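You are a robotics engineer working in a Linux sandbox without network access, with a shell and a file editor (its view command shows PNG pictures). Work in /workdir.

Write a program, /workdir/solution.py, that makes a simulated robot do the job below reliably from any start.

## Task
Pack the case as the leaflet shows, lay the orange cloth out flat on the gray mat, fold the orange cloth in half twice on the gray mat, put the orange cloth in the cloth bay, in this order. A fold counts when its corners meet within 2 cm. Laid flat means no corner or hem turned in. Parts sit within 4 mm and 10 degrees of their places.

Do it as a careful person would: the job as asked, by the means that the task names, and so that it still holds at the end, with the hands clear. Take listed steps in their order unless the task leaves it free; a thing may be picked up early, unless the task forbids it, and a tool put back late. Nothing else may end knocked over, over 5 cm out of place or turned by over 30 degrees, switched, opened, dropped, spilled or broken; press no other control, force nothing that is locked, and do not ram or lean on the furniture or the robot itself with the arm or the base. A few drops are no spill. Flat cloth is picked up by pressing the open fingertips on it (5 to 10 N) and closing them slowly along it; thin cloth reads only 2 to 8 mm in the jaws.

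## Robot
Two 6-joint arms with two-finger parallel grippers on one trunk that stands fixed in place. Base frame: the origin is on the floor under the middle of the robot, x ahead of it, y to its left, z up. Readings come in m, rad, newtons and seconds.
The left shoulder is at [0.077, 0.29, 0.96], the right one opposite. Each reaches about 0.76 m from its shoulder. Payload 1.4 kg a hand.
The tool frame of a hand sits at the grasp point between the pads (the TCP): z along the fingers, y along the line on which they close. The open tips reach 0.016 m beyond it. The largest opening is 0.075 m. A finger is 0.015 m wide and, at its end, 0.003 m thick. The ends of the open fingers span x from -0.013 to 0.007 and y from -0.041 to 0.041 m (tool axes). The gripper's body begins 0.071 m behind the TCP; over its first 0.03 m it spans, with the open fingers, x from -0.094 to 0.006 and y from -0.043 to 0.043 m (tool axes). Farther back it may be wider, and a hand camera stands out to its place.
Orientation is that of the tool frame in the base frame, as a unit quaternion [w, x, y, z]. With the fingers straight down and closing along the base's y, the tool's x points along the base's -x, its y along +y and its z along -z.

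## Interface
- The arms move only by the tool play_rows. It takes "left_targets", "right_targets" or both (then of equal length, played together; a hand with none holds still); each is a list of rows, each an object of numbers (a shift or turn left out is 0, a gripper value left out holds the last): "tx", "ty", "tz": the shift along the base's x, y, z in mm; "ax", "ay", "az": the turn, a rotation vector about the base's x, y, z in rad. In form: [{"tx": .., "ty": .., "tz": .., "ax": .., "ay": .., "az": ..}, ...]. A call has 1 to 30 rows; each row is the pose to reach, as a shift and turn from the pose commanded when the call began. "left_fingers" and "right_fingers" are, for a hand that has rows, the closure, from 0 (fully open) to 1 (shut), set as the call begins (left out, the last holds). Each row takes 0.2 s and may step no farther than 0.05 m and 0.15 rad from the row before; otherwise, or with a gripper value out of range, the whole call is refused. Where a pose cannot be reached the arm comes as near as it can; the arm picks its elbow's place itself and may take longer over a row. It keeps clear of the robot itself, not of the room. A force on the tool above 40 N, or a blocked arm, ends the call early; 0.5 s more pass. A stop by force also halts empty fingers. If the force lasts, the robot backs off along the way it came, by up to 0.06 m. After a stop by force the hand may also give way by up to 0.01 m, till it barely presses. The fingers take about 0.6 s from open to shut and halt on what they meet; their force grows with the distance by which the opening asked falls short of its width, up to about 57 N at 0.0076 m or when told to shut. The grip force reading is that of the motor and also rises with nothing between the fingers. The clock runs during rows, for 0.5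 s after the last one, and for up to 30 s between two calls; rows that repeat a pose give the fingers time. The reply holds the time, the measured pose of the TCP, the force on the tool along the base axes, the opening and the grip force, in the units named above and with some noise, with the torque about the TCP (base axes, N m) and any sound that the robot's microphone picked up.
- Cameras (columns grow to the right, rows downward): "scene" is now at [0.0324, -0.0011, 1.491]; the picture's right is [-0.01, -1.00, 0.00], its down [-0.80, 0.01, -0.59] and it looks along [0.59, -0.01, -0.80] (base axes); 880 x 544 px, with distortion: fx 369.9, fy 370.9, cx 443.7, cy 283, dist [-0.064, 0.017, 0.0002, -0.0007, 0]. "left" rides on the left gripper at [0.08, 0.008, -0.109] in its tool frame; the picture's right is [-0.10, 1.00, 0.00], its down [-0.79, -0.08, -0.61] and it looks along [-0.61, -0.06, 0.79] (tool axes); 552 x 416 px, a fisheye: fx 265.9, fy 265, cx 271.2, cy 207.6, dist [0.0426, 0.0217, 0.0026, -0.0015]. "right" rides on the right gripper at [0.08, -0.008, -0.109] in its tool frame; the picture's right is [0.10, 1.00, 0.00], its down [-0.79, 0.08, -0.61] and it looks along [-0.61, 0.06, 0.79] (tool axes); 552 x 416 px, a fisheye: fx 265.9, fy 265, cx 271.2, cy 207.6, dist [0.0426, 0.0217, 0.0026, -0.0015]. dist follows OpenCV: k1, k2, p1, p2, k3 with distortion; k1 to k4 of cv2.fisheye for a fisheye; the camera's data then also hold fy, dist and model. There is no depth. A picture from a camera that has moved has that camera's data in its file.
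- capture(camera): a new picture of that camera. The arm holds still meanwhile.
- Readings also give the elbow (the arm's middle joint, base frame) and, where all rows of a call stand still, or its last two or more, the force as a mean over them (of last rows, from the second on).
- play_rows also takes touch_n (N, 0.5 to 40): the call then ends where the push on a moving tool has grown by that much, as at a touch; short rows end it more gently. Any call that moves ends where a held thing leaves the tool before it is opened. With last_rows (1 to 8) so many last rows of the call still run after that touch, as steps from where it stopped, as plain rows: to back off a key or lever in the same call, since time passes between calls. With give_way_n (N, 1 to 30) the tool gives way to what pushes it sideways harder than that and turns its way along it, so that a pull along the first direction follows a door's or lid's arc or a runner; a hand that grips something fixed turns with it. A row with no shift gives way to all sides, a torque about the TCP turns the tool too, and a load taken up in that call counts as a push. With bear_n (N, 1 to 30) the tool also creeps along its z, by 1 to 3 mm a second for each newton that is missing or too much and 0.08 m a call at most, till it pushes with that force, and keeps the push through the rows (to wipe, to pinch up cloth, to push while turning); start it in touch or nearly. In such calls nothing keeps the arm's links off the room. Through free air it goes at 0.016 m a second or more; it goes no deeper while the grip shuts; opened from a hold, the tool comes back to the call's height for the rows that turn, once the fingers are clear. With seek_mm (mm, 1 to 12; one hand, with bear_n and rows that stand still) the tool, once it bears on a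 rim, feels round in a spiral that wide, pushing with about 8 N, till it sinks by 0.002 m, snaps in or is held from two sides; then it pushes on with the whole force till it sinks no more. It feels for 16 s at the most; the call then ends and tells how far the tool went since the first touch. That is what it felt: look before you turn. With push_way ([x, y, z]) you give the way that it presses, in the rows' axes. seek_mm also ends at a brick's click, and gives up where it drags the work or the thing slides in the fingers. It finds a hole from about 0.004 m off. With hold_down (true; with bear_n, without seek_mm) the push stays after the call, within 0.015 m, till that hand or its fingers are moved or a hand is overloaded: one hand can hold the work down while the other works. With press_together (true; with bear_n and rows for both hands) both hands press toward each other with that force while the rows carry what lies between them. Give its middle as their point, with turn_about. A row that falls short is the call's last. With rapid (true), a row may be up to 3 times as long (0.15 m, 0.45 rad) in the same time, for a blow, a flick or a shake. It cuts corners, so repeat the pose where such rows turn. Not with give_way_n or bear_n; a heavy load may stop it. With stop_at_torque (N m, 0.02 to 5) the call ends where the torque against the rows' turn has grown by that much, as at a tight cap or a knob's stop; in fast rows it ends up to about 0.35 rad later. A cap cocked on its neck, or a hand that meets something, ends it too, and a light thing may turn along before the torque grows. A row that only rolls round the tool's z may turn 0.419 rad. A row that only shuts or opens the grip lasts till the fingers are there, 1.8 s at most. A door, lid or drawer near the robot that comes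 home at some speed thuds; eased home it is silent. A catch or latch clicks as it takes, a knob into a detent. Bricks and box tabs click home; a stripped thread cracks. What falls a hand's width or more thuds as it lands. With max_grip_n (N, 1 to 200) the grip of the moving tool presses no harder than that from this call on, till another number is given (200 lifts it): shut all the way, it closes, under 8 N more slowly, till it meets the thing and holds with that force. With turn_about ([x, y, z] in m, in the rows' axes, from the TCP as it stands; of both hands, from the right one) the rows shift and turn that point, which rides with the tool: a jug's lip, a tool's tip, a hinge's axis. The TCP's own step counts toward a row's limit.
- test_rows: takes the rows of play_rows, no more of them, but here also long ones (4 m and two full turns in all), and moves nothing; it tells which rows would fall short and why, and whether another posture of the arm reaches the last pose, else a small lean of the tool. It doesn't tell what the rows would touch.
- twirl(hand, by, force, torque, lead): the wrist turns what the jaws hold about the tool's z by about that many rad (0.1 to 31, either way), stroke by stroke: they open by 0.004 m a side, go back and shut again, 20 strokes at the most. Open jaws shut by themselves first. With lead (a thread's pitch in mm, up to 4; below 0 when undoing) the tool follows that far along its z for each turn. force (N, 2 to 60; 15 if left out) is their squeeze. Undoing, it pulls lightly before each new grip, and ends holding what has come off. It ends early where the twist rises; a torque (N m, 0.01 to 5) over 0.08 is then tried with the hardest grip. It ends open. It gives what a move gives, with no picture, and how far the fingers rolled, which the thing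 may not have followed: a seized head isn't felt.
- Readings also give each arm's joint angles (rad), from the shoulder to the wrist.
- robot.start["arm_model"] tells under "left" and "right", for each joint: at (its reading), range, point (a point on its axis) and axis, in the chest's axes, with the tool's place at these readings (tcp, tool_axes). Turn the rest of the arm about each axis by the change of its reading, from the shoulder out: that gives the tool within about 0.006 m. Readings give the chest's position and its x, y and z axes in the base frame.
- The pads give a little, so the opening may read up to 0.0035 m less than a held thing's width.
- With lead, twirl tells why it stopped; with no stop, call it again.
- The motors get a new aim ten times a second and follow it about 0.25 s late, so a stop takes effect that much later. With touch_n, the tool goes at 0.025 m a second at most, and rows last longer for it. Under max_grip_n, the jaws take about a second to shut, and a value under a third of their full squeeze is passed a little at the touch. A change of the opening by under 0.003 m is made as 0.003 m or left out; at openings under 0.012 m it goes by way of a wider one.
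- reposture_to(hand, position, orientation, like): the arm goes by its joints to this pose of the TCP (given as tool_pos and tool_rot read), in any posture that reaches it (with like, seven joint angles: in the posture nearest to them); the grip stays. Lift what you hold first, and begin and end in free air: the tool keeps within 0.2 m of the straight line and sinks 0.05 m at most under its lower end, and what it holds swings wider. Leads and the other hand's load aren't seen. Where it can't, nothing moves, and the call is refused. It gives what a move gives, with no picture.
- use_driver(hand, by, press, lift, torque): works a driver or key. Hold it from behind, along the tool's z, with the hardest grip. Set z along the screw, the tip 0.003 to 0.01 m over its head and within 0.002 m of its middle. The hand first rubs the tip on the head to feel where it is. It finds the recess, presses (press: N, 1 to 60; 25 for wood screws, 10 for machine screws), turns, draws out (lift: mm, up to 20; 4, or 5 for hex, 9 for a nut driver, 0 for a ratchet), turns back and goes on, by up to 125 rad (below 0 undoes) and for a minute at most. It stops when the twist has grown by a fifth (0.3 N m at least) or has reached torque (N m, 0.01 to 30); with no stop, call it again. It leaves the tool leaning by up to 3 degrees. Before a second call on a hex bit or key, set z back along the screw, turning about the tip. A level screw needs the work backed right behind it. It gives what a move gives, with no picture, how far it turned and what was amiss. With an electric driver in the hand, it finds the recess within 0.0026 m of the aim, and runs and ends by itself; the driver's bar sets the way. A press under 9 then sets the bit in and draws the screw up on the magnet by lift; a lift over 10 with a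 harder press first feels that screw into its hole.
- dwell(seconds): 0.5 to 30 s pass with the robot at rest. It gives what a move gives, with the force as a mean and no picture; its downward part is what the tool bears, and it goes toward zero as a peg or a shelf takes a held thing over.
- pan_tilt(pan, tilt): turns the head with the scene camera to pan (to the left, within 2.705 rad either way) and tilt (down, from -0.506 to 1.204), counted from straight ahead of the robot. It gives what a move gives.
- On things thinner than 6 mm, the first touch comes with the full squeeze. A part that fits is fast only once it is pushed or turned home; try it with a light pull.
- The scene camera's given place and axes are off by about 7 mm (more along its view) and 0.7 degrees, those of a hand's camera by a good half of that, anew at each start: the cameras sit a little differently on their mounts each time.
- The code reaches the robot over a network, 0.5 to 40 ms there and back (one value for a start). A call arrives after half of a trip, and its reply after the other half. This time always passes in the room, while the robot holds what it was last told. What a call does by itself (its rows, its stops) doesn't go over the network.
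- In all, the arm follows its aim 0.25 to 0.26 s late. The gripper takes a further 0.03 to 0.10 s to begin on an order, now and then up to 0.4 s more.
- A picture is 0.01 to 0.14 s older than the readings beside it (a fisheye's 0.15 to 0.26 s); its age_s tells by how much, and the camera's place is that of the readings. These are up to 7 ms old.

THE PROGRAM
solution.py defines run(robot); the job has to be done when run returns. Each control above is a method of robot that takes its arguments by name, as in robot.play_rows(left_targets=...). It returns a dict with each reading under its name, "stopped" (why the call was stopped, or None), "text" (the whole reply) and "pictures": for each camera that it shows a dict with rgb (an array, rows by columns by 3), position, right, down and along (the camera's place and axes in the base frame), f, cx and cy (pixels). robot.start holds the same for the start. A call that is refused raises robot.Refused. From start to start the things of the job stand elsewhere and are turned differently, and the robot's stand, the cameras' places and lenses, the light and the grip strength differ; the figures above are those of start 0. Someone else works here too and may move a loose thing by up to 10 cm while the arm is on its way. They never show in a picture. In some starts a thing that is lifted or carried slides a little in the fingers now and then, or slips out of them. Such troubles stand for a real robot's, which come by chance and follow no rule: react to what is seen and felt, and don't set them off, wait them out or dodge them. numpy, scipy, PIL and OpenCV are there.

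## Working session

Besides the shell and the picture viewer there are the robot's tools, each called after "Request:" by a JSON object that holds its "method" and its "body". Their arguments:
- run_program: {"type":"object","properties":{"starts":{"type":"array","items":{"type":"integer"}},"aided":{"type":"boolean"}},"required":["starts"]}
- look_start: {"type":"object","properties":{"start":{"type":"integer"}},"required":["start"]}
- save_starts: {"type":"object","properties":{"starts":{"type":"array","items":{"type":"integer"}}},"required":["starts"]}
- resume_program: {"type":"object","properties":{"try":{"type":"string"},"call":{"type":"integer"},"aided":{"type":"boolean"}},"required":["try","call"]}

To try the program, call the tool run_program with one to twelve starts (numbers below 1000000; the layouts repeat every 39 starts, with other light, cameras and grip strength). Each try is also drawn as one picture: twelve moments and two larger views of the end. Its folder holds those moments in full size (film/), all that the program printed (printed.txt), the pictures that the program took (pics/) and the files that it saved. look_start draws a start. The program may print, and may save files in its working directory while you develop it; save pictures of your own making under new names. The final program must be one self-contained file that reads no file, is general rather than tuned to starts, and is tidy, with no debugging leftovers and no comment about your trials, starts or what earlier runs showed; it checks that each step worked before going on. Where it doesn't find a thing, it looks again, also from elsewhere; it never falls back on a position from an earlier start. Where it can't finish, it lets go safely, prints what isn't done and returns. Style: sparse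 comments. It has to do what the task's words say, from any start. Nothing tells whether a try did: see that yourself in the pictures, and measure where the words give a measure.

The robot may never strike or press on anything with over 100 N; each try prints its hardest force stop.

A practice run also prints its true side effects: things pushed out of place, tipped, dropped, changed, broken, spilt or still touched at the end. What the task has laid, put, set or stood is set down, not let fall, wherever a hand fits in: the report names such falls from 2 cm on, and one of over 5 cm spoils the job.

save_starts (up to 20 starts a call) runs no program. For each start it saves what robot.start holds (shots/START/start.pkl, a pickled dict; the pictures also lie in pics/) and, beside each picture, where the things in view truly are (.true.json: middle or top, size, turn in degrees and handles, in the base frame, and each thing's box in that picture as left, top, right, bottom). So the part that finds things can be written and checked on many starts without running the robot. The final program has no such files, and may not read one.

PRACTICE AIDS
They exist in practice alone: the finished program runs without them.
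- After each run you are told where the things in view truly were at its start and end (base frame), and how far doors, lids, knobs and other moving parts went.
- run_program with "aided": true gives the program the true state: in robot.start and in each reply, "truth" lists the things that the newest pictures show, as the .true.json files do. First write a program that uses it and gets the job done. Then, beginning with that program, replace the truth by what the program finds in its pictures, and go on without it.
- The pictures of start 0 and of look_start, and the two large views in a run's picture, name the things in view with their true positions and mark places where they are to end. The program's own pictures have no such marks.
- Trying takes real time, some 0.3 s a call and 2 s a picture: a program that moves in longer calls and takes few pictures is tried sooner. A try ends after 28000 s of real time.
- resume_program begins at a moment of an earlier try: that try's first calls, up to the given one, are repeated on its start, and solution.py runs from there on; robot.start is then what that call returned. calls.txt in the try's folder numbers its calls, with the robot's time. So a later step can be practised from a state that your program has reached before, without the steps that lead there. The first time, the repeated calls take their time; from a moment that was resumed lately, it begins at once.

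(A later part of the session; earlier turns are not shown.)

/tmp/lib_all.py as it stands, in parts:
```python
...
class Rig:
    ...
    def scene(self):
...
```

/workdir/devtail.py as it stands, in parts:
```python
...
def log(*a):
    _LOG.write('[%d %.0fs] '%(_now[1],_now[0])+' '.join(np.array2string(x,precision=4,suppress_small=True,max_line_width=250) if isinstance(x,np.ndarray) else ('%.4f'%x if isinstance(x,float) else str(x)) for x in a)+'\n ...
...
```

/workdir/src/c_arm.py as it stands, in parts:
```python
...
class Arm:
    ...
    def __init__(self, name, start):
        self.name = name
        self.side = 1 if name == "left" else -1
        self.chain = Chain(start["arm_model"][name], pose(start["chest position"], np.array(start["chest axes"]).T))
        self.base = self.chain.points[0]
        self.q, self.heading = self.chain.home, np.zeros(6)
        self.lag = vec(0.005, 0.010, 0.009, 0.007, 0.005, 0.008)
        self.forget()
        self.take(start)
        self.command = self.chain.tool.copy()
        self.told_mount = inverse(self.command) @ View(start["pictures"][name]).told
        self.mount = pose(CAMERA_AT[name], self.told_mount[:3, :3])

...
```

```bash
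cd /workdir; grep -v " sits .* -0\.[5-9]" runs/010_start4/log.txt | cut -c1-260 | head -150
```

```text
[25 50s] found splicing roll [ 0.5034 -0.5576  0.7474] up 1.0000 0.9035 0.6407
[25 50s] found red leader roll [ 0.5108 -0.3927  0.7567] up 1.0000 0.8460 0.5208
[25 50s] found splicing block [ 0.2813 -0.5312  0.7594] up 0.9799 0.9295 0.7575
[25 50s] found oil bottle [ 0.441  -0.5993  0.7773] up 1.0000 0.7090 0.5733
[25 50s] found head brush [ 0.4315 -0.4661  0.7835] up 1.0000 0.3923 0.5958
[25 50s] found green leader roll [ 0.3743 -0.554   0.7479] up 1.0000 0.8662 0.5288
[25 50s] found swab tube [ 0.3566 -0.4252  0.7881] up 1.0000 0.9116 0.5894
[25 50s] found cleaner bottle [ 0.4184 -0.3899  0.7879] up 1.0000 0.8209 0.5603
[27 50s] plan splicing roll 1.0450 [[0.499, -0.557, 0.76, 0.299, -0.172], [0.265, -0.246, 0.793, 0.3, 1.049]] blocked 0
[29 84s] not as before head brush 0.0659 0.6435
[29 84s] found head brush [ 0.4146 -0.4925  0.7594] up -0.0079 0.2529 0.7000
[29 84s] SETBACK a part was moved
[31 84s] plan splicing roll 1.0450 [[0.499, -0.557, 0.76, 0.299, -0.172], [0.265, -0.246, 0.793, 0.3, 1.049]] blocked 0
[33 87s] near splicing roll [  1.7969  -0.176    0.4574  -1.4054  -1.8802 169.3967] 0.7581 0.6711 1.0000 False
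[35 89s] near splicing roll [ -0.8274   0.3074  -0.5413  -0.1472   2.1784 191.8316] 0.6831 0.5658 1.0000 False
[39 94s] at pick [ 1.0523 -0.182   0.0663 -3.4747 -3.4335  4.4474]
[40 95s] grip 0.0386 0.0400 56.2000 [ 0.8493 -0.2434  0.1736 -1.1698 -1.2013  4.6858]
[42 100s] held splicing roll [ 0.1322  0.1317  0.518   0.1192 23.2571 -0.2166] 0.6224 0.6873 | [ -1.0085   0.2523   2.4354  -3.1508 -39.3193   2.2214] 0.6742 0.6312 True
[42 100s] miss [ -0.6995  -0.4561 -13.4691  13.0206 -29.7883  -0.    ]
[47 105s] held splicing roll [ 0.0067  0.0222  0.0341  0.0496  2.6858 -0.2781] 0.6349 0.6270 | [ -1.4066   0.1204   2.2132  -2.2076 -66.5041   1.4756] 0.6816 0.6167 True
[47 105s] miss [-1.0607 -1.1339 -0.6337  1.3641  1.8704  0.    ]
[51 109s] before push [-2.0071 -0.5272 -2.9884 -3.7032  8.5937  0.    ]
[52 110s] pushed [ 0.9841 -0.0884  1.5086  1.8663 -2.8016  0.    ] [1.5 0.5 2.5]
[53 111s] down [ 1.2509  0.1058  0.4748  0.6891 -5.1424 -0.    ] [-0.37  0.09  1.28]
[59 114s] plan red leader roll 0.2270 [[0.509, -0.39, 0.769, 0.149, -0.787], [0.266, -0.185, 0.792, 0.15, 1.049]] blocked 0
[61 119s] not as before head brush -0.2186 1.0000
[61 119s] found head brush [ 0.4313 -0.4658  0.7837] up 1.0000 0.7046 0.7333
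[61 119s] SETBACK a part was moved
[63 119s] plan red leader roll 0.2270 [[0.509, -0.39, 0.769, 0.149, -0.787], [0.266, -0.185, 0.792, 0.15, 1.049]] blocked 0
[65 122s] near red leader roll [ -0.6284  -0.0887   0.2472   0.3002  -1.5197 182.9367] 0.7087 0.5476 1.0000 True
[67 124s] near red leader roll [ 0.5452 -0.3672 -0.3518  0.6589 -0.4777 45.9022] 0.7062 0.4435 1.0000 True
[71 128s] at pick [ 0.2631  0.3037 -0.0856  0.943   0.8779 -3.6442]
[72 130s] grip 0.0464 0.0480 55.8000 [ 0.059   0.2323 -0.0379  1.0358  0.7563 -5.2731]
[74 135s] held red leader roll [ -0.857    0.1562   0.5108   2.0963 -12.6846  -1.131 ] 0.5703 0.5709 | [ -1.1641   0.1486   0.8346   9.2612 -21.4947  -2.6636] 0.5683 0.5764 True
[74 135s] miss [  0.6213   0.7759 -13.4702   5.9387   4.3962   0.    ]
[79 139s] held red leader roll [ 0.3965 -0.0786 -0.4957 -0.1137 16.1147  0.0926] 0.5824 0.5000 | [ 0.6495 -0.1344 -0.9043 -2.7891 26.92    1.5914] 0.5809 0.4856 True
[79 139s] miss [  1.1293  -0.6841  -0.3038   5.7051 -19.1109  -0.    ]
[83 143s] before push [-0.0879 -0.1419 -2.5936  1.4489 -0.7502  0.    ]
[84 144s] pushed [-0.4739  0.017  -0.3583 -1.339   1.9109 -0.    ] [ 0.6 -0.6  2.7]
[85 146s] down [-0.8864 -0.303   0.5742 -1.705   3.0774 -0.    ] [-0.3  0.9  2. ]
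[91 149s] plan splicing block 0.7077 [[0.28, -0.536, 0.779, 0.201, 0.733], [0.268, -0.306, 0.789, 0.0, -1.569]] blocked 0
[93 153s] near splicing block [ -1.2456  -1.872   -1.4652 -37.6855  39.1146   5.3059] 0.7692 0.6038 1.0000 True
[95 155s] near splicing block [  0.9244  -1.1092   1.5415 -10.7262 -25.9398  -8.5016] 0.6608 0.7051 1.0000 True
[99 160s] at pick [-0.8201  0.6838 -0.1187  2.1972  3.6116 -1.8474]
[100 161s] grip 0.0215 0.0220 56.6000 [-0.2751 -0.2087  0.2855  1.4828  1.4768 -1.702 ]
[103 168s] held splicing block [ 0.4062 -0.047  -0.3781 -1.4067  5.8115 -1.6834] 0.1529 0.7037 | [ -5.8086   0.0746   5.9318   2.7457 -79.38     5.571 ] 0.1306 0.6296 True
[103 168s] miss [  3.7662   1.074  -15.0374  -0.9055 -12.7019   4.4882]
[108 172s] held splicing block [ 0.3281 -0.0557 -0.3318  0.2048  3.134   1.2886] 0.0796 0.6821 | [ -5.9544   0.2861   6.0197   4.5622 -81.8543   3.628 ] 0.0681 0.7760 True
[108 172s] miss [-0.5072  2.5009  4.4836 80.1829 -9.2539  1.7349]
[111 176s] before push [ 0.1012  0.1449 -2.5415  0.0097 -4.83    2.3622]
[112 177s] pushed [ 0.7702 -0.0829 -0.7503  0.632  -0.2946 -5.7463] [-0.3 -0.3  1.7]
[113 178s] down [  0.5347  -0.3351  -6.2403  -2.354    0.2133 -11.5763] [-2.4 -2.3 10.9]
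[117 181s] sits splicing block [-0.2283  0.9279  0.0031 52.7143  4.1553  2.2158] 0.3284 0.7634 1.0000
[119 181s] plan oil bottle 0.1972 [[0.439, -0.597, 0.781, 0.152, -0.815], [0.327, -0.232, 0.795, 0.15, 0.263]] blocked 0
[121 186s] near oil bottle [   0.9192   -2.0066   -0.5287   -0.1695    1.0105 -123.9787] 0.6667 0.6239 1.0000 False
[123 187s] near oil bottle [-0.062   0.0382  0.4842  1.7729  1.4254  0.4699] 0.6550 0.6162 1.0000 False
[126 191s] at pick [-0.2121 -0.4561  0.3432  0.949  -3.2631 -0.3994]
[127 192s] grip 0.0222 0.0240 55.7000 [-0.2568 -0.3786 -0.147  -1.9289  0.3468 -1.1809]
[129 198s] held oil bottle [-0.2483  0.1656  0.2475  0.0533  5.2031 -0.0231] 0.6387 0.5500 | [-0.5355  0.2101  0.9673  1.3244  9.0123 -0.2761] 0.6387 0.6150 True
[129 198s] miss [ -1.2114   1.4572 -15.987  -10.0157  -7.2472   0.    ]
[134 202s] held oil bottle [-0.1518  0.1499  0.1671 -2.9413 -1.1638  1.822 ] 0.6427 0.5667 | [-0.2111  0.1368  1.3446 -0.455  18.7994  0.6059] 0.6373 0.6250 True
[134 202s] miss [ 0.4828  0.7597  1.0291  0.3196 -3.1513  0.    ]
[138 206s] before push [-0.1462  0.1286 -2.5842 -1.7503  3.353  -0.    ]
[139 208s] pushed [-1.26    0.4851 -2.0625  5.7     2.2905  0.    ] [ 0.7 -0.2  1.8]
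[140 209s] down [-0.5985  0.6458 -0.2164  7.5171  1.6233  0.    ] [-0.5 -0.5  1.1]
[144 212s] sits oil bottle [  1.8682  -1.8705  -3.0652 -17.9962 -16.624   -0.0935] 0.6225 0.6500 1.0000
[144 212s] SETBACK the oil bottle is not seated
[152 230s] sits oil bottle [ 0.2788  3.7997  0.5779 38.6375 -5.6681  0.1883] 0.7043 0.5617 2.0000
[154 230s] plan head brush 0.0032 [[0.43, -0.465, 0.789, 0.003, -0.529], [0.329, -0.325, 0.794, 0.0, 0.001]] blocked 0
[156 235s] near head brush [ -0.5434  -0.4153  -0.0734  -2.9834  -4.0361 -90.221 ] 0.3616 0.5862 1.0000 True
[158 237s] near head brush [  1.1581  -0.4555  -0.2644   0.6947  -3.9782 -44.6109] 0.4495 0.6803 1.0000 True
[160 240s] at pick [-0.1676  0.9179  0.2419  1.5967 -3.3585 -4.1761]
[161 241s] grip 0.0195 0.0206 56.0000 [-0.9648  0.7279 -0.5594 -0.6293  2.7598 -3.9028]
[163 244s] held head brush [-1.4648  0.074  -0.5373 -2.9769 -4.4605 -0.0226] 0.5993 0.6207 | [ -1.351    0.1167  -0.9426  -3.9049 -11.1092  -0.0776] 0.5943 0.5728 True
[163 244s] miss [ -1.4564  -1.488  -18.362   -2.9979   1.3795  -0.    ]
[168 249s] held head brush [ 0.7027 -0.4146  0.0039  5.0506 14.7572 -0.212 ] 0.5795 0.4470 | [ 0.7161 -0.4668 -0.1269  5.3228 11.7159 -0.0622] 0.5803 0.5591 True
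[168 249s] miss [  1.5376  -0.9662   0.3006  -3.2114 -16.4713  -0.    ]
[171 252s] before push [ 0.4564 -0.0466 -2.8302  0.797  -1.8195 -0.    ]
[172 253s] pushed [ 0.8693 -0.1771 -0.1396 -0.2909  2.0433  0.    ] [0.4 0.3 1. ]
[173 254s] down [0.898  0.1156 0.0833 0.096  4.1697 0.    ] [ 0.2 -0.1  1. ]
[179 258s] plan green leader roll 1.8323 [[0.373, -0.553, 0.762, 0.003, -0.752], [0.266, -0.183, 0.81, 0.0, 0.525]] blocked 0
[181 261s] near green leader roll [ 0.3196 -0.4702 -0.0227 -3.014  -1.5645 42.4781] 0.7553 0.3301 1.0000 True
[183 263s] near green leader roll [  0.7676   0.4956   0.0601   0.3674   1.4078 135.9634] 0.7359 0.4743 1.0000 True
[187 267s] at pick [-0.2842  0.8052 -1.7347 -0.7154 -0.3289 -4.5707]
[188 269s] grip 0.0464 0.0480 55.9000 [-0.5356  0.8655 -1.8729 -2.4616  0.3848 -4.6889]
[190 274s] held green leader roll [ -1.2104  -0.0088  -0.2276   1.4793 -34.9076   0.1874] 0.3731 0.5645 | [ -1.2778  -0.0507  -0.2196   6.0781 -37.5109   0.4884] 0.3726 0.6290 True
[190 274s] miss [  0.0458  -1.2413 -15.3406   9.546   29.5332   0.    ]
[195 278s] held green leader roll [-0.0179  0.153  -0.1083  3.9799 -3.6417  0.5568] 0.3684 0.5082 | [  1.2835   0.1985  -2.     -23.0227 102.1706   3.183 ] 0.3552 0.6452 True
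[195 278s] miss [  0.4978   1.1265  -2.6664 -47.9116 -95.2037  -0.    ]
[199 283s] before push [ 0.3033 -0.0142 -2.553  -0.697  -3.5359  0.    ]
[200 284s] pushed [-1.7415 -1.2899 -8.3344 -4.019   3.2011 -0.    ] [-0.5 -0.7 10.1]
[201 302s]   STOP stopped in row 2 (right hand): it sank and bears again, or is held from two sides; the commanded pose is now t
[201 302s] sought [  0.8359  -0.5232   2.0959 -14.3001   1.8713  -0.    ] [-0.19 -0.41  8.26] time: 302.2
left_tool_pos: [0.1091, 0.572, 0.9661]
left_tool_rot: [0.005, -0.647, 0.762, 0.008]
left_contact_force: [-0.1, -0.2, 0.2]
left_mean force: [-0.02, 0.65, 0.01]
left_ft_torque: [0.02, 0.0, -0.02]
left_gripper_width: 0.0749
left_gripper_force: 0.2
left_joint angles: [-1.391, 0.169, 0.0, 1.695, 1.262, 1.576, 0.017]
left_elbow: [0.0709, 0.3631, 1.2201]
right_tool_pos: [0.2709, -0.1549, 0.8087]
right_tool_rot: [0.068, 0.132, 0.989, -0.002]
right_contact_force: [0.5, 0.1, 0.4]
right_mean fo
[202 303s] down [  0.3121  -0.4685  -3.8787 -16.5121   2.9349  -0.    ] [-0.2  0.1 -2.7]
[208 306s] plan swab tube 0.3208 [[0.355, -0.424, 0.798, 0.004, -0.917], [0.33, -0.282, 0.803, 0.0, 1.572]] blocked 0
[210 310s] near swab tube [ -0.1479  -0.1297  -0.562   -2.1432  -2.4727 -45.1304] 0.7417 0.5982 1.0000 True
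[212 312s] near swab tube [  0.6963   0.1379  -0.2285  -3.3704   2.4145 216.9179] 0.7392 0.6160 1.0000 True
[215 316s] at pick [ 0.5061  0.8167 -0.4203  4.0529 -2.8016 -3.0883]
[216 317s] grip 0.0277 0.0296 55.9000 [-0.4896  0.7761 -0.472   1.4351  0.2809 -3.153 ]
[218 323s] held swab tube [-1.2716  0.1444  0.2941  0.3503 -5.4797  0.0006] 0.4477 0.6336 | [-1.1628  0.1178  0.349   1.2221 -3.1399  0.0551] 0.4539 0.6138 True
[218 323s] miss [ -1.2378  -0.2203 -16.3366  -4.3118   1.521    0.    ]
[222 326s] held swab tube [ 0.1468 -0.119  -0.0168  3.7849  1.5736  0.0347] 0.4461 0.5451 | [ 3.196  -1.025   0.0012 19.1891 54.1128 -1.9871] 0.4425 0.6408 True
[222 326s] miss [ -0.0365  -0.3764  -0.3154  38.8518 -38.2721  -0.    ]
[226 330s] before push [ 1.6351  0.3131 -2.3442  0.3512 -5.9189 -0.    ]
[227 332s] pushed [-1.3687 -0.2524 -5.9143 -1.0626  6.6642  0.    ] [-1.7  0.2  7.4]
[228 348s] sought [-1.8849  0.3873 -5.4649 19.1858  5.9014  0.    ] [-0.79 -0.02  8.55] time: 348.4
left_tool_pos: [0.1091, 0.572, 0.9662]
left_tool_rot: [0.005, -0.648, 0.762, 0.008]
left_contact_force: [0.6, -0.8, 0.3]
left_mean force: [0.0, 0.05, -0.05]
left_ft_torque: [-0.02, 0.0, 0.02]
left_gripper_width: 0.0749
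left_gripper_force: 0.1
left_joint angles: [-1.391, 0.169, 0.0, 1.695, 1.262, 1.576, 0.017]
left_elbow: [0.0709, 0.3631, 1.2201]
right_tool_pos: [0.3401, -0.2627, 0.819]
right_tool_rot: [0.051, -0.266, 0.963, -0.016]
right_contact_force: [-0.4, 0.4, 10.0]
right_mean fo
[230 350s] held swab tube [ -3.1545   0.9086   0.1556 -12.8854 -50.1405  -0.4069] 0.4527 0.5239 | [ -3.2223   1.0514   0.0748 -19.0673 -53.53    -0.2841] 0.4532 0.5846 True
[230 350s] miss [ -3.2649  -0.9438 -10.2784 -17.4644  46.8234   0.    ]
[235 354s] held swab tube [-0.0116  0.014  -0.086  -2.32   -2.6707 -0.0671] 0.4393 0.5960 | [-0.0814  0.04   -0.0473 -2.6683 -2.9754 -0.0107] 0.4370 0.5167 True
[235 354s] miss [-0.2687 -0.8826 -0.8213 -3.5614  0.8496  0.    ]
[238 357s] before push [ 0.1083 -0.1169 -3.1513 -1.5152  1.2204  0.    ]
[239 358s] pushed [-0.3838 -0.2142  0.4529 -1.3183  0.7357  0.    ] [0.5 0.4 1.7]
[240 360s] down [-0.4779 -0.1003  1.2968 -0.8322 -0.9612 -0.    ] [-0.4  0.9  1.3]
[244 363s] sits swab tube [ -0.3668   0.2784   1.0934  12.345  -20.7248  -0.0089] 0.7057 0.6332 1.0000
[246 363s] plan cleaner bottle 0.0706 [[0.417, -0.389, 0.795, 0.005, -0.278], [0.329, -0.181, 0.799, 0.0, 0.787]] blocked 0
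[248 367s] near cleaner bottle [  0.2404  -0.2385  -0.6716   3.9835  -1.8619 -13.035 ] 0.5048 0.5933 1.0000 True
[250 368s] near cleaner bottle [ 0.2951 -0.2186 -0.0381 -0.3006  2.0686 -7.0427] 0.5173 0.6555 1.0000 True
[252 371s] at pick [-0.1269  0.3957  0.2743 -3.0781 -1.9694  0.1698]
[253 372s] grip 0.0328 0.0340 56.1000 [-0.4245  0.5586  0.1937  0.6363 -2.4989 -0.0544]
[255 377s] held cleaner bottle [ 0.3036 -0.2248 -0.5823  7.9137 13.1001 -0.4477] 0.3264 0.7482 | [ 0.2947 -0.2169 -0.5236  7.885  13.5733 -0.2363] 0.3268 0.6811 True
[255 377s] miss [ -0.8621  -0.3358 -16.5511   9.9817  -6.0827  -0.    ]
[260 381s] held cleaner bottle [-0.0291 -0.0445  0.0911  0.7048  0.3575 -0.0448] 0.3181 0.6909 | [-0.2571 -0.0436  0.7257  1.8922  3.5403 -0.0766] 0.3223 0.6374 True
[260 381s] miss [ 0.032  -0.8731  0.1615  0.1615 -3.2249 -0.    ]
[264 385s] before push [-1.0659 -1.2057 -3.8542 -0.1278  2.4985  0.    ]
```

```bash
cd /workdir && grep -v " sits .* -0\.[5-9]" runs/010_start0/log.txt | grep "^\[" | cut -c1-220 | sed -n 28,110p
```

```text
[59 149s] down [ -2.5491  -0.8798   1.1037  -4.8611 -31.4726  -0.    ] [-5.   0.4 -0.3]
[63 152s] sits splicing roll [ -0.0671   0.7331  -0.1319  20.5625 -28.3837   0.6191] 0.6458 0.5968 1.0000
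[65 152s] plan red leader roll 0.0305 [[0.419, -0.372, 0.769, 0.001, -0.27], [0.329, -0.118, 0.793, 0.0, 1.045]] blocked 0
[68 157s] near red leader roll [  0.0968  -0.0419   0.8652  -1.482    0.4645 198.9263] 0.6555 0.5952 1.0000 True
[70 159s] near red leader roll [  0.0287  -0.316   -0.0963   0.7243  -0.1335 130.2259] 0.5261 0.5119 1.0000 True
[73 162s] at pick [-0.8846 -0.5839  0.0567 -1.3578 -0.8933 -1.4096]
[74 163s] grip 0.0467 0.0480 57.1000 [-0.5274  0.3056 -0.4225  0.5261 -1.2892  0.1147]
[76 168s] held red leader roll [-0.3977  0.124   1.1036  5.9647  0.7369 -0.0246] 0.2262 0.3594 | [ -2.4042   0.1406   3.3205  -9.9534 -29.1455  -0.0789] 0.2153 0.5929 True
[76 168s] miss [ -0.3962  -0.4555 -12.3913 -33.9553  11.5836   0.    ]
[81 172s] held red leader roll [-0.0038 -0.0188 -0.0293 -7.8617  0.9333 -0.7749] 0.2663 0.6085 | [ 1.2966 -0.0901 -1.7694 -4.525  86.9435  0.1707] 0.2457 0.6250 True
[81 172s] miss [ -0.1116  -0.9195  -0.9798  -6.6892 -11.1739   0.    ]
[85 176s] before push [ 0.1358  0.1998 -2.117   3.1149 -2.3012 -0.    ]
[86 178s] pushed [ 0.1904  0.4687 -4.4587  0.373   0.5353 -0.    ] [-1.5 -0.8  5.4]
[87 195s] sought [ 1.0429  0.0063 -3.5152 -8.7634  9.7216  0.    ] [-0.4  -0.23  8.1 ] time: 194.7
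[89 196s] held red leader roll [-0.2236  0.0751  0.2014 -0.9501 -6.4391 -0.1643] 0.2255 0.5938 | [ 1.9249  0.2733 -2.7138  5.0146 94.2364 -0.7744] 0.2264 0.6825 True
[89 196s] miss [  1.9934   0.3621  -4.9294  60.9572 -51.9654  -0.    ]
[94 200s] held red leader roll [-0.1435 -0.1491  0.1734  0.8396 -0.4204 -0.1922] 0.1818 0.5079 | [-0.0457 -0.4381  0.1076  9.0061 -1.9971 -1.3068] 0.1782 0.5156 True
[94 200s] miss [ 0.5656 -0.7     0.1015  5.5208 -1.7501  0.    ]
[96 203s] before push [-0.1766 -0.0996 -2.7034  0.4006 -1.5206 -0.    ]
[97 204s] pushed [ 0.0306 -0.5506 -1.6943 -6.0437  4.9886  0.    ] [0.  0.8 1.3]
[98 206s] down [ -0.0611  -1.3484  -4.4781 -14.7197  12.3991   0.    ] [-1.4 -0.2  3.3]
[104 209s] plan splicing block 0.2621 [[0.301, -0.382, 0.783, 0.001, 0.079], [0.329, -0.243, 0.789, 0.0, 1.569]] blocked 0
[106 212s] near splicing block [-1.1433 -0.1417  1.0892 -1.2838  0.29   -3.8406] 0.6759 0.3860 1.0000 True
[108 214s] near splicing block [-0.1802 -0.1319 -0.0355 -0.2127  0.098   6.9455] 0.2860 0.4992 1.0000 True
[110 217s] at pick [-0.2936  0.53    0.5191 -0.54   -1.9076 -4.9305]
[111 218s] grip 0.0213 0.0220 57.0000 [-0.2216  0.4676  0.4288 -2.3502 -1.9623 -5.2245]
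[113 223s] held splicing block [ -0.1179   0.159   -0.2607   0.7725 -14.2407   9.6023] -0.2966 0.5261 | [ 1.6401 -0.531  -5.7092  7.8187 62.5613  0.0264] -0.3470 0.6538 True
[113 223s] miss [  1.139    0.0451 -14.8336  -9.9147  -8.5704   7.9624]
[118 228s] held splicing block [ 0.761   0.1204 -0.1575  0.4043 -6.3115  6.3976] -0.2514 0.4313 | [ 1.4816 -0.1425 -5.2791 -3.7865 62.1556  0.1075] -0.3589 0.6346 True
[118 228s] miss [ 0.1984 -1.0382 -1.0774 -6.1655 -0.8147 -2.7828]
[119 229s] before push [-0.077  -0.3715 -3.291  -1.8189  0.2289  2.7876]
[120 231s] pushed [-0.1778  0.202  -7.277  -0.523  -1.0414 -4.2001] [-0.3  0.1  8.9]
[121 248s] sought [  0.2846  -2.2423  -8.8807  42.2818  19.5163 -10.1109] [-0.74 -0.36  7.63] time: 247.6
[123 249s] held splicing block [ -1.6326   0.0926  -1.1584   0.4169 -15.4688   6.5004] -0.3197 0.4630 | [-1.6101 -0.157  -5.4635 -3.6148 -9.0325  6.1804] -0.3240 0.6078 True
[123 249s] miss [  0.3851  -3.0828 -15.4672  46.9019  27.9746 -11.8241]
[128 254s] held splicing block [  0.0771   0.1551   0.0233   0.6385 -13.8356  12.5651] -0.2298 0.4880 | [ 1.1595 -0.2433 -5.1863 -0.8152 53.1996  2.1374] -0.3353 0.6419 True
[128 254s] miss [ 0.4564 -0.6064 -1.4498 -1.1894  1.6674  0.6922]
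[130 256s] before push [-0.0245  0.118  -2.7427  2.5991  0.9206  0.2895]
[131 257s] pushed [ 0.1856 -0.3624 -6.9946  1.7229  1.4625  0.8641] [0.  0.7 8.7]
[132 274s] sought [-0.3969 -0.3863 -7.5151 18.0048  8.8223  4.4457] [-0.68 -0.45  7.56] time: 273.9
[134 275s] held splicing block [ 0.1002  0.104  -0.5976  0.2816 -1.9768  1.6467] -0.2492 0.4196 | [ -2.1017  -0.2158  -5.7232  -3.402  -23.5864   8.1166] -0.2653 0.6667 True
[134 275s] miss [  0.674   -0.6736 -15.4308  21.7238  11.3739  -0.0784]
[139 280s] held splicing block [-0.0003  0.0544 -0.6788 -0.387   2.9454  2.0484] -0.2363 0.4337 | [ 2.1302 -0.2164 -6.1722 -4.8406 63.0799 -0.4021] -0.3432 0.7547 True
[139 280s] miss [ 1.4612 -1.933  -2.1583  0.4916 -0.0264 -4.7296]
[143 284s] before push [ 0.6212  0.8052 -2.6075  0.4697 -4.1424  2.0959]
[144 285s] pushed [-0.7449 -0.9385 -6.0133 -1.9335 -1.6989  0.8703] [1.2 1.1 7.6]
[145 302s] sought [-1.0856 -0.9123 -7.3571 34.3045  8.2579  4.9906] [-0.96 -0.38  7.61] time: 302.1
[147 304s] held splicing block [ 0.6881  0.1071 -0.1848  0.3792 -9.5297  8.1706] -0.2275 0.4337 | [-0.4249 -0.2674 -5.9165 -2.2204  8.6989  3.9741] -0.3213 0.6346 True
[147 304s] miss [ -7.0133  -4.2902 -13.9565  33.1288  20.3079   4.3244]
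[152 308s] held splicing block [ 0.0014  0.0798 -0.6784 -0.2725 -1.0089  2.9232] -0.2261 0.4815 | [ 2.2208 -0.2583 -6.2292 -3.4678 62.7512 -0.8895] -0.3350 0.6789 True
[152 308s] miss [ 0.4136  0.1363 -1.1525  0.193   0.3578  1.1739]
[156 312s] before push [ 0.5304  0.0971 -2.0687  0.5593 -1.497   2.7549]
[157 313s] pushed [-1.0354 -0.688  -6.1772 -3.0913  5.3304  0.1286] [0.2 0.2 6.7]
[158 330s] sought [-1.7124 -2.5081 -7.0324 31.9344 -0.2349  8.1923] [-1.18 -0.43  7.64] time: 330.2
[159 332s] SETBACK the splicing block does not go in
[170 354s] sits splicing block [  1.3536  -1.1176   0.4864 -28.281    0.8129  29.1726] -0.4504 0.4012 1.4044
[183 385s] sits splicing block [ 0.5378 -0.218   2.3746  5.0571 45.9044  9.818 ] -0.4403 0.3007 3.8058
[183 385s] found splicing block [ 0.6557 -0.0136  0.7509] up 0.0008 0.8365 0.3311
[185 385s] plan oil bottle 1.1044 [[0.569, -0.344, 0.788, 0.426, -0.059], [0.302, -0.54, 0.779, 0.42, -0.524]] blocked 0
[187 399s] near oil bottle [ 0.1588 -0.5042 -0.5336 -3.8356  3.7418 57.5069] 0.4002 0.6925 1.0000 True
[189 400s] near oil bottle [ 0.2005  0.1167  0.0112  0.7455 -0.6223 56.5922] 0.3637 0.6049 1.0000 True
[193 405s] at pick [ 1.2483 -0.2446  0.8858  2.5963 -3.3624 -4.5809]
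[194 407s] grip 0.0226 0.0240 57.3000 [ 0.7402 -0.1018  0.3809  2.2128 -3.2916 -2.8175]
[196 412s] held oil bottle [ -1.7812  -0.1251  -0.0277   6.3031   5.6439 -11.5048] 0.3699 0.7030 | [-1.9381 -0.074   0.6109  7.8663 14.4357 -8.3318] 0.3704 0.8151 False
[204 420s] plan head brush 1.2449 [[0.578, -0.434, 0.787, 0.426, -0.366], [0.39, -0.331, 0.787, 0.42, -0.0]] blocked 0
[206 427s] near head brush [ -0.8686  -0.5513   0.6389  -1.0257   2.9768 -37.2656] 0.7234 0.6957 1.0000 False
[208 429s] near head brush [  0.6807  -0.6125  -0.5514  -0.548   -1.4188 -47.3395] 0.7542 0.5526 1.0000 False
[211 433s] at pick [-0.4098  0.1471  0.6126 -0.2135 -0.3218 -0.5666]
[212 434s] grip 0.0194 0.0206 56.9000 [-0.1005  0.2435  0.4314 -0.6108 -0.2978  1.2679]
[214 439s] held head brush [ -1.3475   0.1929  -0.3207  -2.9271 -12.9408   5.1332] 0.5874 0.8889 | [ -1.1052   0.1094  -1.8278  -2.1059 -81.0616   1.8581] 0.5624 0.8421 True
[221 445s] plan head brush 0.0804 [[0.393, -0.331, 0.789, 0.0, -0.0], [0.393, -0.331, 0.789, 0.0, -0.0]] blocked 0
[223 450s] near head brush [-2.7873  1.5818 -0.2511  2.5365 -0.6315 65.6066] 0.4761 0.5665 1.0000 True
[225 451s] near head brush [ 0.0008 -0.1984 -0.0726 -1.2813 -2.3858 92.8928] 0.5096 0.4655 1.0000 True
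[228 455s] at pick [-0.3922  0.0969 -0.316   2.3811  0.1497 -5.1227]
[229 456s] grip 0.0194 0.0206 56.8000 [ 0.2707  0.0397  0.0816  0.3472 -1.6894 -1.7719]
[231 459s] held head brush [ -0.5715  -0.0926   0.1512   2.503  -25.1953   0.1982] 0.5215 0.7667 | [ -0.5636  -0.1005   0.1267  -0.4018 -26.36    -0.0163] 0.5178 0.6667 True
[238 466s] plan head brush 0.0804 [[0.393, -0.331, 0.789, 0.0, -0.0], [0.393, -0.331, 0.789, 0.0, -0.0]] blocked 0
[240 469s] near head brush [ -0.1916   0.1233  -0.0813   2.5366   1.2753 -91.2794] 0.4911 0.5715 1.0000 True
[242 470s] near head brush [-0.3298 -0.485  -0.0097  2.9823 -0.0396 78.5096] 0.4908 0.4710 1.0000 True
[244 474s] at pick [ 0.148  -0.8145 -0.4848 -3.4366  0.0007  1.2306]
[245 475s] grip 0.0195 0.0206 56.7000 [-0.4819 -0.3654 -0.9159 -1.358   3.6728  1.1487]
[247 478s] held head brush [ -2.2117  -0.1995  -0.4253   3.3712 -33.6704   0.4496] 0.5034 0.8214 | [ -1.7997  -0.2689  -1.5742   5.6887 -48.2273   0.574 ] 0.4991 0.7143 True
[255 485s] plan head brush 0.0804 [[0.393, -0.331, 0.789, 0.0, -0.0], [0.393, -0.331, 0.789, 0.0, -0.0]] blocked 0
```

View /workdir/runs/010_start4/film.png

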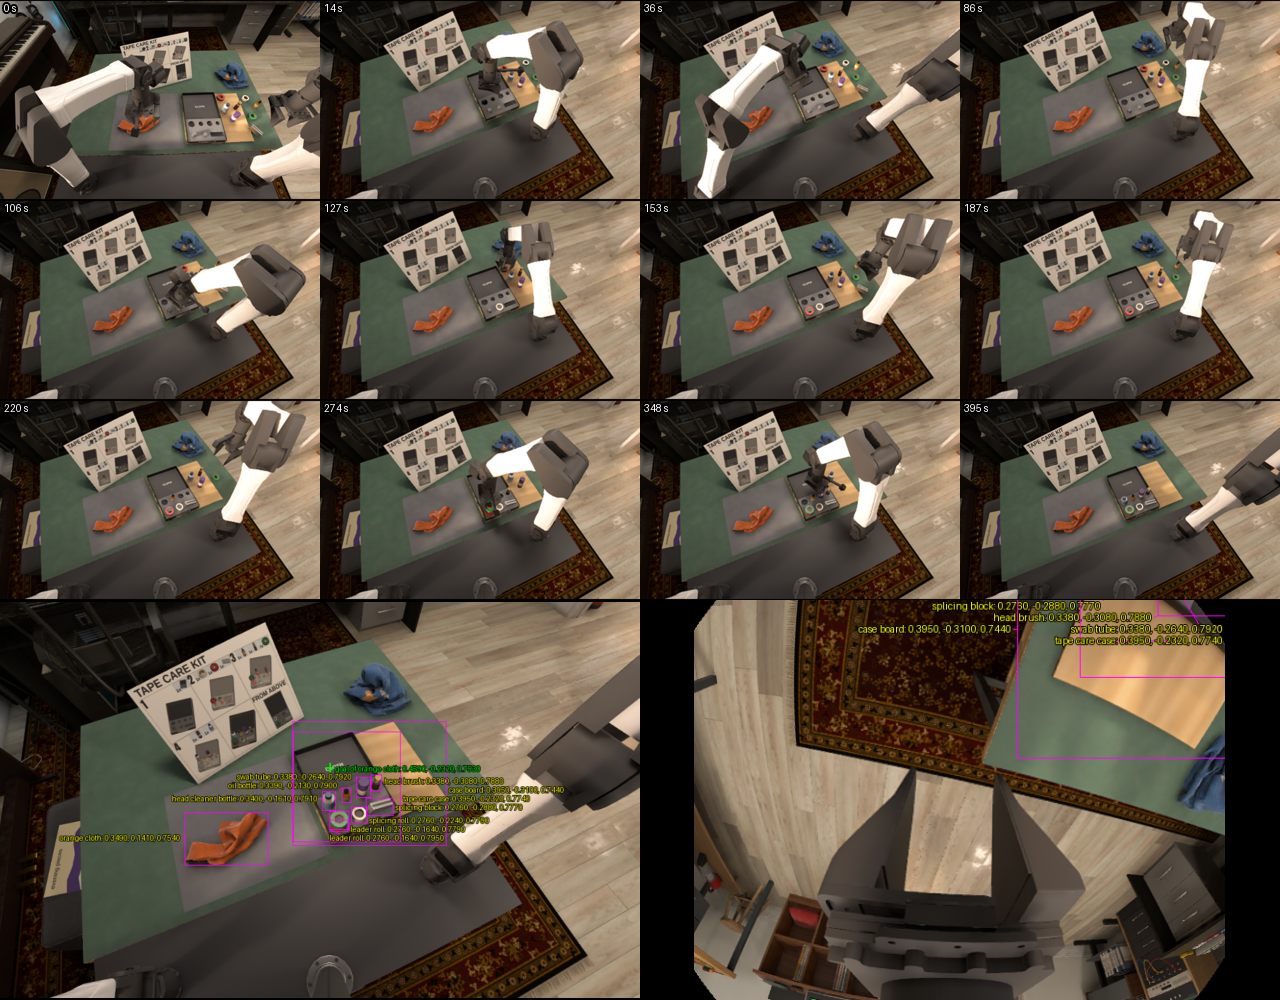

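```bash
cd /workdir && ls runs/010_start0/pics | head -60 | tr '\n' ' '; sed -n 105,125p runs/010_start0/calls.txt | cut -c1-150; cat sheet.py
```

```text
000_left.json 000_left.png 000_right.json 000_right.png 000_scene.json 000_scene.png 005_scene.json 005_scene.png 008_right.json 008_right.png 010_right.json 010_right.png 013_right.json 013_right.png 015_right.json 015_right.png 018_right.json 018_right.png 022_left.json 022_left.png 024_left.json 024_left.png 026_left.json 026_left.png 029_left.json 029_left.png 036_right.json 036_right.png 039_right.json 039_right.png 047_right.json 047_right.png 053_right.json 053_right.png 060_right.json 060_right.png 065_right.json 065_right.png 078_right.json 078_right.png 084_right.json 084_right.png 086_right.json 086_right.png 093_right.json 093_right.png 098_right.json 098_right.png 108_right.json 108_right.png 113_right.json 113_right.png 122_right.json 122_right.png 126_right.json 126_right.png 128_right.json 128_right.png 134_right.json 134_right.png 105 212.4 s play_rows
106 212.4 s capture
107 214.2 s play_rows
108 214.3 s capture
109 215.3 s play_rows
110 216.7 s play_rows
111 217.8 s play_rows
112 223.3 s play_rows
113 223.4 s capture
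114 225.0 s play_rows
115 226.1 s play_rows
116 227.0 s play_rows
117 228.0 s play_rows
118 228.0 s capture
119 229.3 s play_rows
120 230.8 s play_rows
121 247.6 s play_rows
122 249.0 s play_rows
123 249.0 s capture
124 250.6 s play_rows
125 251.7 s play_rows
import sys,cv2,glob,numpy as np
# sheet.py run out cols scale names...   (name: 033 or 033:x0,y0,x1,y1)
run,out,cols,size=sys.argv[1],sys.argv[2],int(sys.argv[3]),int(sys.argv[4])
ims=[]
for n in sys.argv[5:]:
    crop=None
    if ':' in n: n,c=n.split(':'); crop=list(map(int,c.split(',')))
    for f in sorted(glob.glob(f'{run}/pics/{n}*.png')):
        im=cv2.imread(f)
        if crop: im=im[crop[1]:crop[3],crop[0]:crop[2]]
        h=size*3//4; s=min(size/im.shape[1],h/im.shape[0]); im=cv2.resize(im,None,fx=s,fy=s,interpolation=cv2.INTER_AREA if s<1 else cv2.INTER_CUBIC)
        o=np.zeros((h,size,3),np.uint8); o[:im.shape[0],:im.shape[1]]=im[:h,:size]; cv2.putText(o,f.split('/')[-1][:-4],(3,14),0,.5,(0,255,255),1); ims.append(o)
while len(ims)%cols: ims.append(ims[0]*0)
cv2.imwrite(out,np.vstack([np.hstack(ims[i:i+cols]) for i in range(0,len(ims),cols)]))
```

```bash
cd /workdir && cat > rsheet.py <<'E'
import sys,cv2,pickle,numpy as np
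# rsheet.py run out cols size call[:x0,y0,x1,y1] ...   (call numbers as in log.txt, from rec.pkl; env OFF = first call of a resumed run)
import os
run,out,cols,size=sys.argv[1],sys.argv[2],int(sys.argv[3]),int(sys.argv[4]); off=int(os.environ.get('OFF',0))
start,rec=pickle.load(open(run+'/rec.pkl','rb')); ims=[]; crop=None
args=sys.argv[5:]
if args and args[0]=='all': args=[str(i+1+off)+(args[1] if len(args)>1 else '') for i,r in enumerate(rec) if r[0]=='capture']
for n in args:
    if ':' in n: n,c=n.split(':'); crop=list(map(int,c.split(','))) if c else None
    im=list(rec[int(n)-1-off][2]['pictures'].values())[0]['rgb'][...,::-1]
    if crop: im=im[crop[1]:crop[3],crop[0]:crop[2]]
    h=size*3//4; s=min(size/im.shape[1],h/im.shape[0]); im=cv2.resize(np.ascontiguousarray(im),None,fx=s,fy=s,interpolation=cv2.INTER_AREA if s<1 else cv2.INTER_CUBIC)
    o=np.zeros((h,size,3),np.uint8); o[:im.shape[0],:im.shape[1]]=im[:h,:size]; cv2.putText(o,n,(3,14),0,.5,(0,255,255),1); ims.append(o)
while len(ims)%cols: ims.append(ims[0]*0)
cv2.imwrite(out,np.vstack([np.hstack(ims[i:i+cols]) for i in range(0,len(ims),cols)]))
E
python3 rsheet.py runs/010_start0 v/a.png 3 480 108:130,110,410,320 113 118 76 81 104
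```

```text
Traceback (most recent call last):
  File "/workdir/rsheet.py", line 10, in <module>
    im=list(rec[int(n)-1-off][2]['pictures'].values())[0]['rgb'][...,::-1]
       ~~~~~~~~~~~~~~~~~~~~~~~~~~~~~~~~~~~~~~~~~~~~~~~^^^
IndexError: list index out of range
```

```bash
cd /workdir && python3 rsheet.py runs/010_start0 v/a.png 3 480 108:130,110,410,320 113 118 76 81 102
```

```text
(no output)
```

View /workdir/v/a.png

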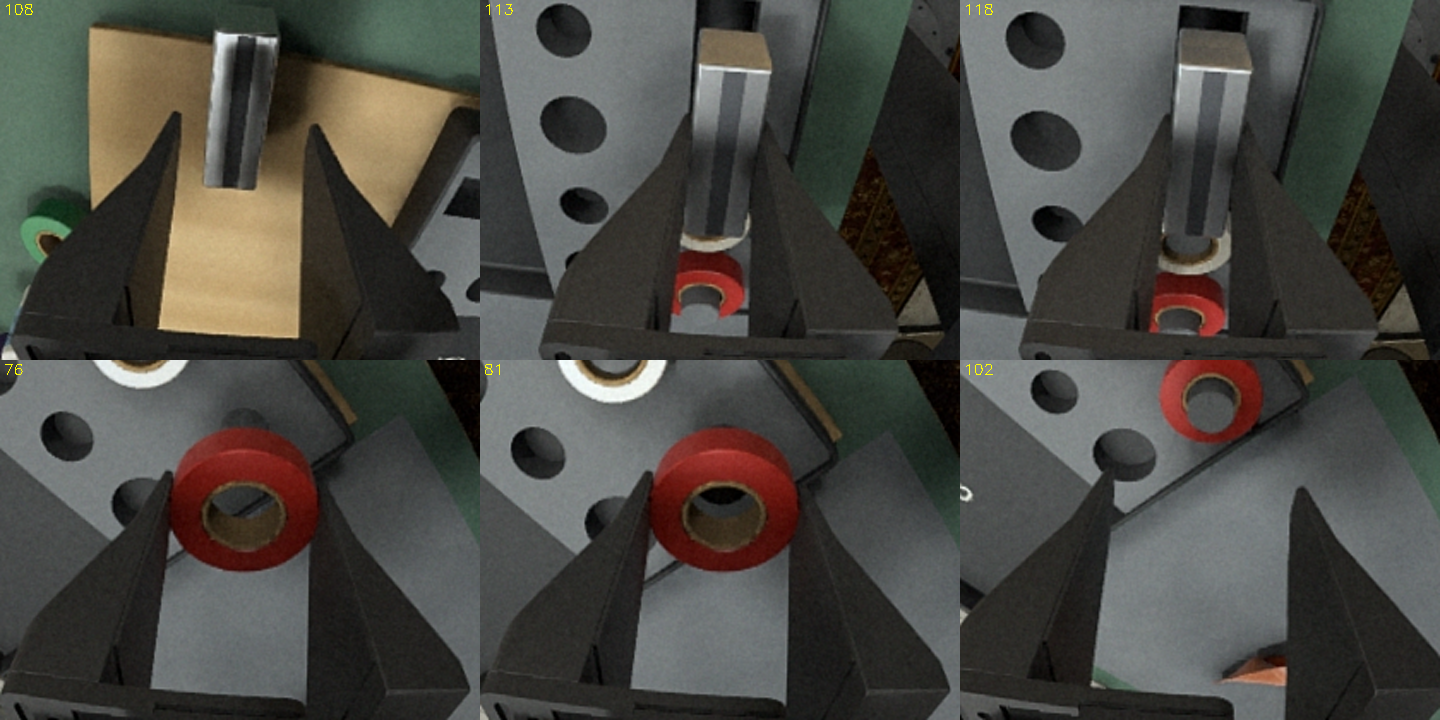

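```bash
cd /workdir && cat truth.py; ls shots/0 shots/0/pics; python3 -c "
import json,glob
d=json.load(open(glob.glob('shots/33/pics/*scene.true.json')[0]))
for t in (d if isinstance(d,list) else d['things'])[:3]: print(t)
"; grep -v " sits .* -0\.[5-9]" runs/010_start35/log.txt | grep "^\[" | grep -E "pushed|sought|SETB|down|plan|sits|not as|found" | cut -c1-170 | tail -62
```

```text
import json,pickle,numpy as np
def truth(i):
    T=[];seen=set()
    for c in ('scene','left','right'):
        for k,t in enumerate(json.load(open(f'shots/{i}/pics/000_{c}.true.json'))['things']):
            key=(t['name'],tuple(t.get('centre',t.get('top'))))
            if key not in seen: seen.add(key); T.append(t)
    return T
shots/0:
pics
start.pkl

shots/0/pics:
000_left.json
000_left.png
000_left.true.json
000_right.json
000_right.png
000_right.true.json
000_scene.json
000_scene.png
000_scene.true.json
{'name': 'splicing block', 'centre': [0.289, -0.465, 0.751], 'size': [0.068, 0.022, 0.03], 'yaw': -8.0, 'tilt': 90, 'foot_top_z': [0.74, 0.762], 'box': [671, 312, 695, 349]}
{'name': 'leader roll', 'centre': [0.307, -0.332, 0.757], 'size': [0.048, 0.048, 0.016], 'yaw': -90.0, 'tilt': 0, 'foot_top_z': [0.749, 0.765], 'box': [603, 308, 631, 333]}
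{'name': 'leader roll', 'centre': [0.227, -0.332, 0.757], 'size': [0.048, 0.048, 0.016], 'yaw': -90.0, 'tilt': 0, 'foot_top_z': [0.749, 0.765], 'box': [610, 346, 639, 374]}
[24 49s] found splicing roll [ 0.2491 -0.4198  0.7561] up 1.0000 0.7390 0.6464
[24 49s] found red leader roll [ 0.3694 -0.5533  0.749 ] up 1.0000 0.8662 0.4669
[24 49s] found splicing block [ 0.4615 -0.4011  0.7627] up 1.0000 0.9434 0.7403
[24 49s] found oil bottle [ 0.518  -0.3982  0.7865] up 1.0000 0.4577 0.6144
[24 49s] found head brush [ 0.4164 -0.5195  0.7496] up -0.0596 0.9137 0.6020
[24 49s] found green leader roll [ 0.2955 -0.5293  0.7483] up 1.0000 0.7267 0.4311
[24 49s] found swab tube [ 0.5385 -0.5332  0.7792] up 1.0000 0.7954 0.5679
[24 49s] found cleaner bottle [ 0.3743 -0.3813  0.7876] up 1.0000 0.8348 0.4918
[26 49s] plan splicing roll 0.2216 [[0.248, -0.418, 0.769, 0.001, -1.062], [0.275, -0.206, 0.793, 0.0, 1.323]] blocked 0
[44 102s] pushed [-1.0528 -0.546  -1.123  -2.249   5.5701  0.    ] [-0.6 -0.5  1.7]
[45 103s] down [-1.0347 -0.8847  1.0322 -2.3073  5.647   0.    ] [ 0.6 -0.2  1.2]
[49 106s] sits splicing roll [ -0.0153  -0.4353  -0.466  -13.3743  -4.5366   0.0022] 0.7063 0.7667 1.0000
[51 106s] plan red leader roll 0.2215 [[0.366, -0.553, 0.761, 0.148, -0.049], [0.273, -0.148, 0.792, 0.15, 1.061]] blocked 0
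[69 131s] pushed [-0.2278 -0.3144 -5.3231 -0.315   2.1213  0.    ] [ 1.  -1.1  6.2]
[70 148s] sought [ -0.0715   0.9555  -4.5984 -16.8616  32.9308   0.    ] [-0.25 -0.31  8.39] time: 147.8
[82 159s] pushed [ 1.2883  0.6737 -4.6148  3.9975 -0.8758  0.    ] [-0.3 -0.8  7.4]
[83 176s] sought [ 2.1781 -0.2092 -4.0047 -2.9097 40.7467  0.    ] [-0.15 -0.16  8.45] time: 175.5
[94 186s] pushed [-0.4544 -0.7082 -4.7261 -3.4497  7.5162  0.    ] [ 0.6 -0.6  7.5]
[95 202s] sought [-0.1274  0.1454 -4.4487 -4.6659 38.5055  0.    ] [-0.31 -0.27  8.46] time: 202.5
[106 213s] pushed [-0.0778 -0.1431 -4.6888 -2.1977  6.0722  0.    ] [-0.4 -0.2  7.8]
[107 230s] sought [ 0.3773  0.5431 -4.3841 -9.8539 33.0315  0.    ] [-0.49 -0.15  8.44] time: 229.7
[108 231s] SETBACK the red leader roll does not go in
[132 283s] found red leader roll [ 0.2618 -0.1808  0.7799] up 0.9978 0.5646 0.2415
[134 283s] plan red leader roll 1.2556 [[0.261, -0.178, 0.792, 0.066, -1.198], [0.274, -0.146, 0.793, 0.0, 1.061]] blocked 0
[153 313s] pushed [ 0.9355  0.2099 -0.2787 -1.8059 -0.2826  0.    ] [-3.2 -1.2  1.5]
[154 314s] down [ 0.6164 -0.7694 -3.566  -4.1853 -0.1219  0.    ] [0.  1.1 2.3]
[158 318s] sits red leader roll [ 0.0235  0.9767 -1.5359  0.6215  4.2653  0.0833] 0.3670 0.5949 1.0000
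[160 318s] plan splicing block 2.2643 [[0.458, -0.397, 0.783, 0.42, -0.921], [0.277, -0.275, 0.79, 0.42, 1.585]] blocked 0
[178 340s] pushed [-0.7635  0.7416 -6.2234  4.492  -0.0958 -3.3808] [-1.9 -0.3  8.8]
[179 350s] sought [ 0.5135  0.2676  8.429  39.2525  8.437  -1.6685] [-0.47 -0.07  7.11] time: 350.4
[180 351s] down [ 0.9101 -1.08   -6.6819 64.509  14.8011 -6.8122] [-0.2 -0.7 -4.4]
[184 355s] sits splicing block [ -1.2329  -3.6763  -2.6923 -57.4422  10.971   -6.7577] 0.4269 0.8571 1.0000
[184 355s] SETBACK the splicing block is not seated
[192 374s] sits splicing block [  0.0589   1.7682  -1.8035  19.1022 -30.9426  -8.7223] 0.1920 0.8083 1.5250
[194 374s] plan oil bottle 0.5475 [[0.513, -0.398, 0.79, 0.303, -0.127], [0.334, -0.194, 0.794, 0.3, 0.276]] blocked 0
[215 404s] pushed [-0.8017 -0.1634 -0.8291  4.8857  3.938   0.    ] [ 0.6 -1.   1.5]
[216 405s] down [-1.0568 -0.257  -0.8386  5.0456  3.7142  0.    ] [ 1.7 -0.9  2.2]
[220 408s] sits oil bottle [  2.7685  -1.1178  -2.7843  -7.7123 -23.1454   0.1151] 0.6680 0.5966 1.0000
[220 408s] SETBACK the oil bottle is not seated
[230 426s] plan head brush 4.6323 [[0.416, -0.515, 0.759, 0.071, -1.534], [0.492, -0.42, 0.768, 0.131, -2.126]] blocked 0
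[246 454s] plan head brush 4.9983 [[0.488, -0.427, 0.77, 0.785, -2.126], [0.495, -0.355, 0.787, 0.785, -0.555]] blocked 0
[265 481s] plan head brush 0.2770 [[0.501, -0.36, 0.789, 0.15, -0.262], [0.336, -0.287, 0.794, 0.15, 0.014]] blocked 0
[283 504s] pushed [-0.3735  0.6719 -0.1283 -0.8085  4.6235 -0.    ] [0.  0.8 1.6]
[284 505s] down [-0.5498  0.4556  0.3639 -1.0499  4.5002 -0.    ] [0.1 1.1 0.7]
[288 508s] sits head brush [-1.2042  0.506  -1.362  22.4487 16.4662  0.061 ] 0.7084 0.5563 1.0000
[290 508s] plan green leader roll 1.8327 [[0.294, -0.528, 0.762, 0.001, -0.801], [0.273, -0.146, 0.81, 0.0, 0.538]] blocked 0
[305 528s] pushed [-1.0155 -0.453   0.5481 -1.6245  2.1482  0.    ] [ 0.3 -0.1  1.3]
[306 529s] down [-0.7077 -0.4758  1.2518  0.2928  0.2032 -0.    ] [-1.2  0.3  2.3]
[310 532s] sits green leader roll [  1.3332   0.5373  -2.0697  -3.1928 -68.3294   0.2775] 0.6541 0.5119 1.0000
[312 532s] plan swab tube 2.1082 [[0.533, -0.53, 0.787, 0.559, -0.461], [0.339, -0.248, 0.801, 0.55, 1.585]] blocked 0
[331 564s] pushed [-0.0933 -0.5462 -0.8106 -4.2583 -4.1676 -0.    ] [ 0.3 -0.3  2.2]
[332 566s] down [-0.463  -0.7937 -1.4994 -8.2874 -1.6048 -0.    ] [-0.1 -0.3  2. ]
[336 569s] SETBACK the swab tube is not seated
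[344 587s] sits swab tube [ 0.011   3.6854 -0.1609 47.5479  3.9959 -0.4276] 0.7730 0.5148 2.0000
[346 587s] plan cleaner bottle 0.0643 [[0.372, -0.381, 0.795, 0.002, -0.126], [0.336, -0.143, 0.799, 0.0, 0.8]] blocked 0
[363 610s] pushed [-0.2505  0.2965 -0.5439  3.3364  1.2449 -0.    ] [0.5 0.6 1.3]
[364 611s] down [-1.0482 -0.466  -6.6011  0.0529  4.1099 -0.    ] [0.9 1.2 5.4]
[368 615s] sits cleaner bottle [  1.6679   0.4989  -1.4196   2.425  -13.0925  -0.1553] 0.4603 0.5067 1.0000
```

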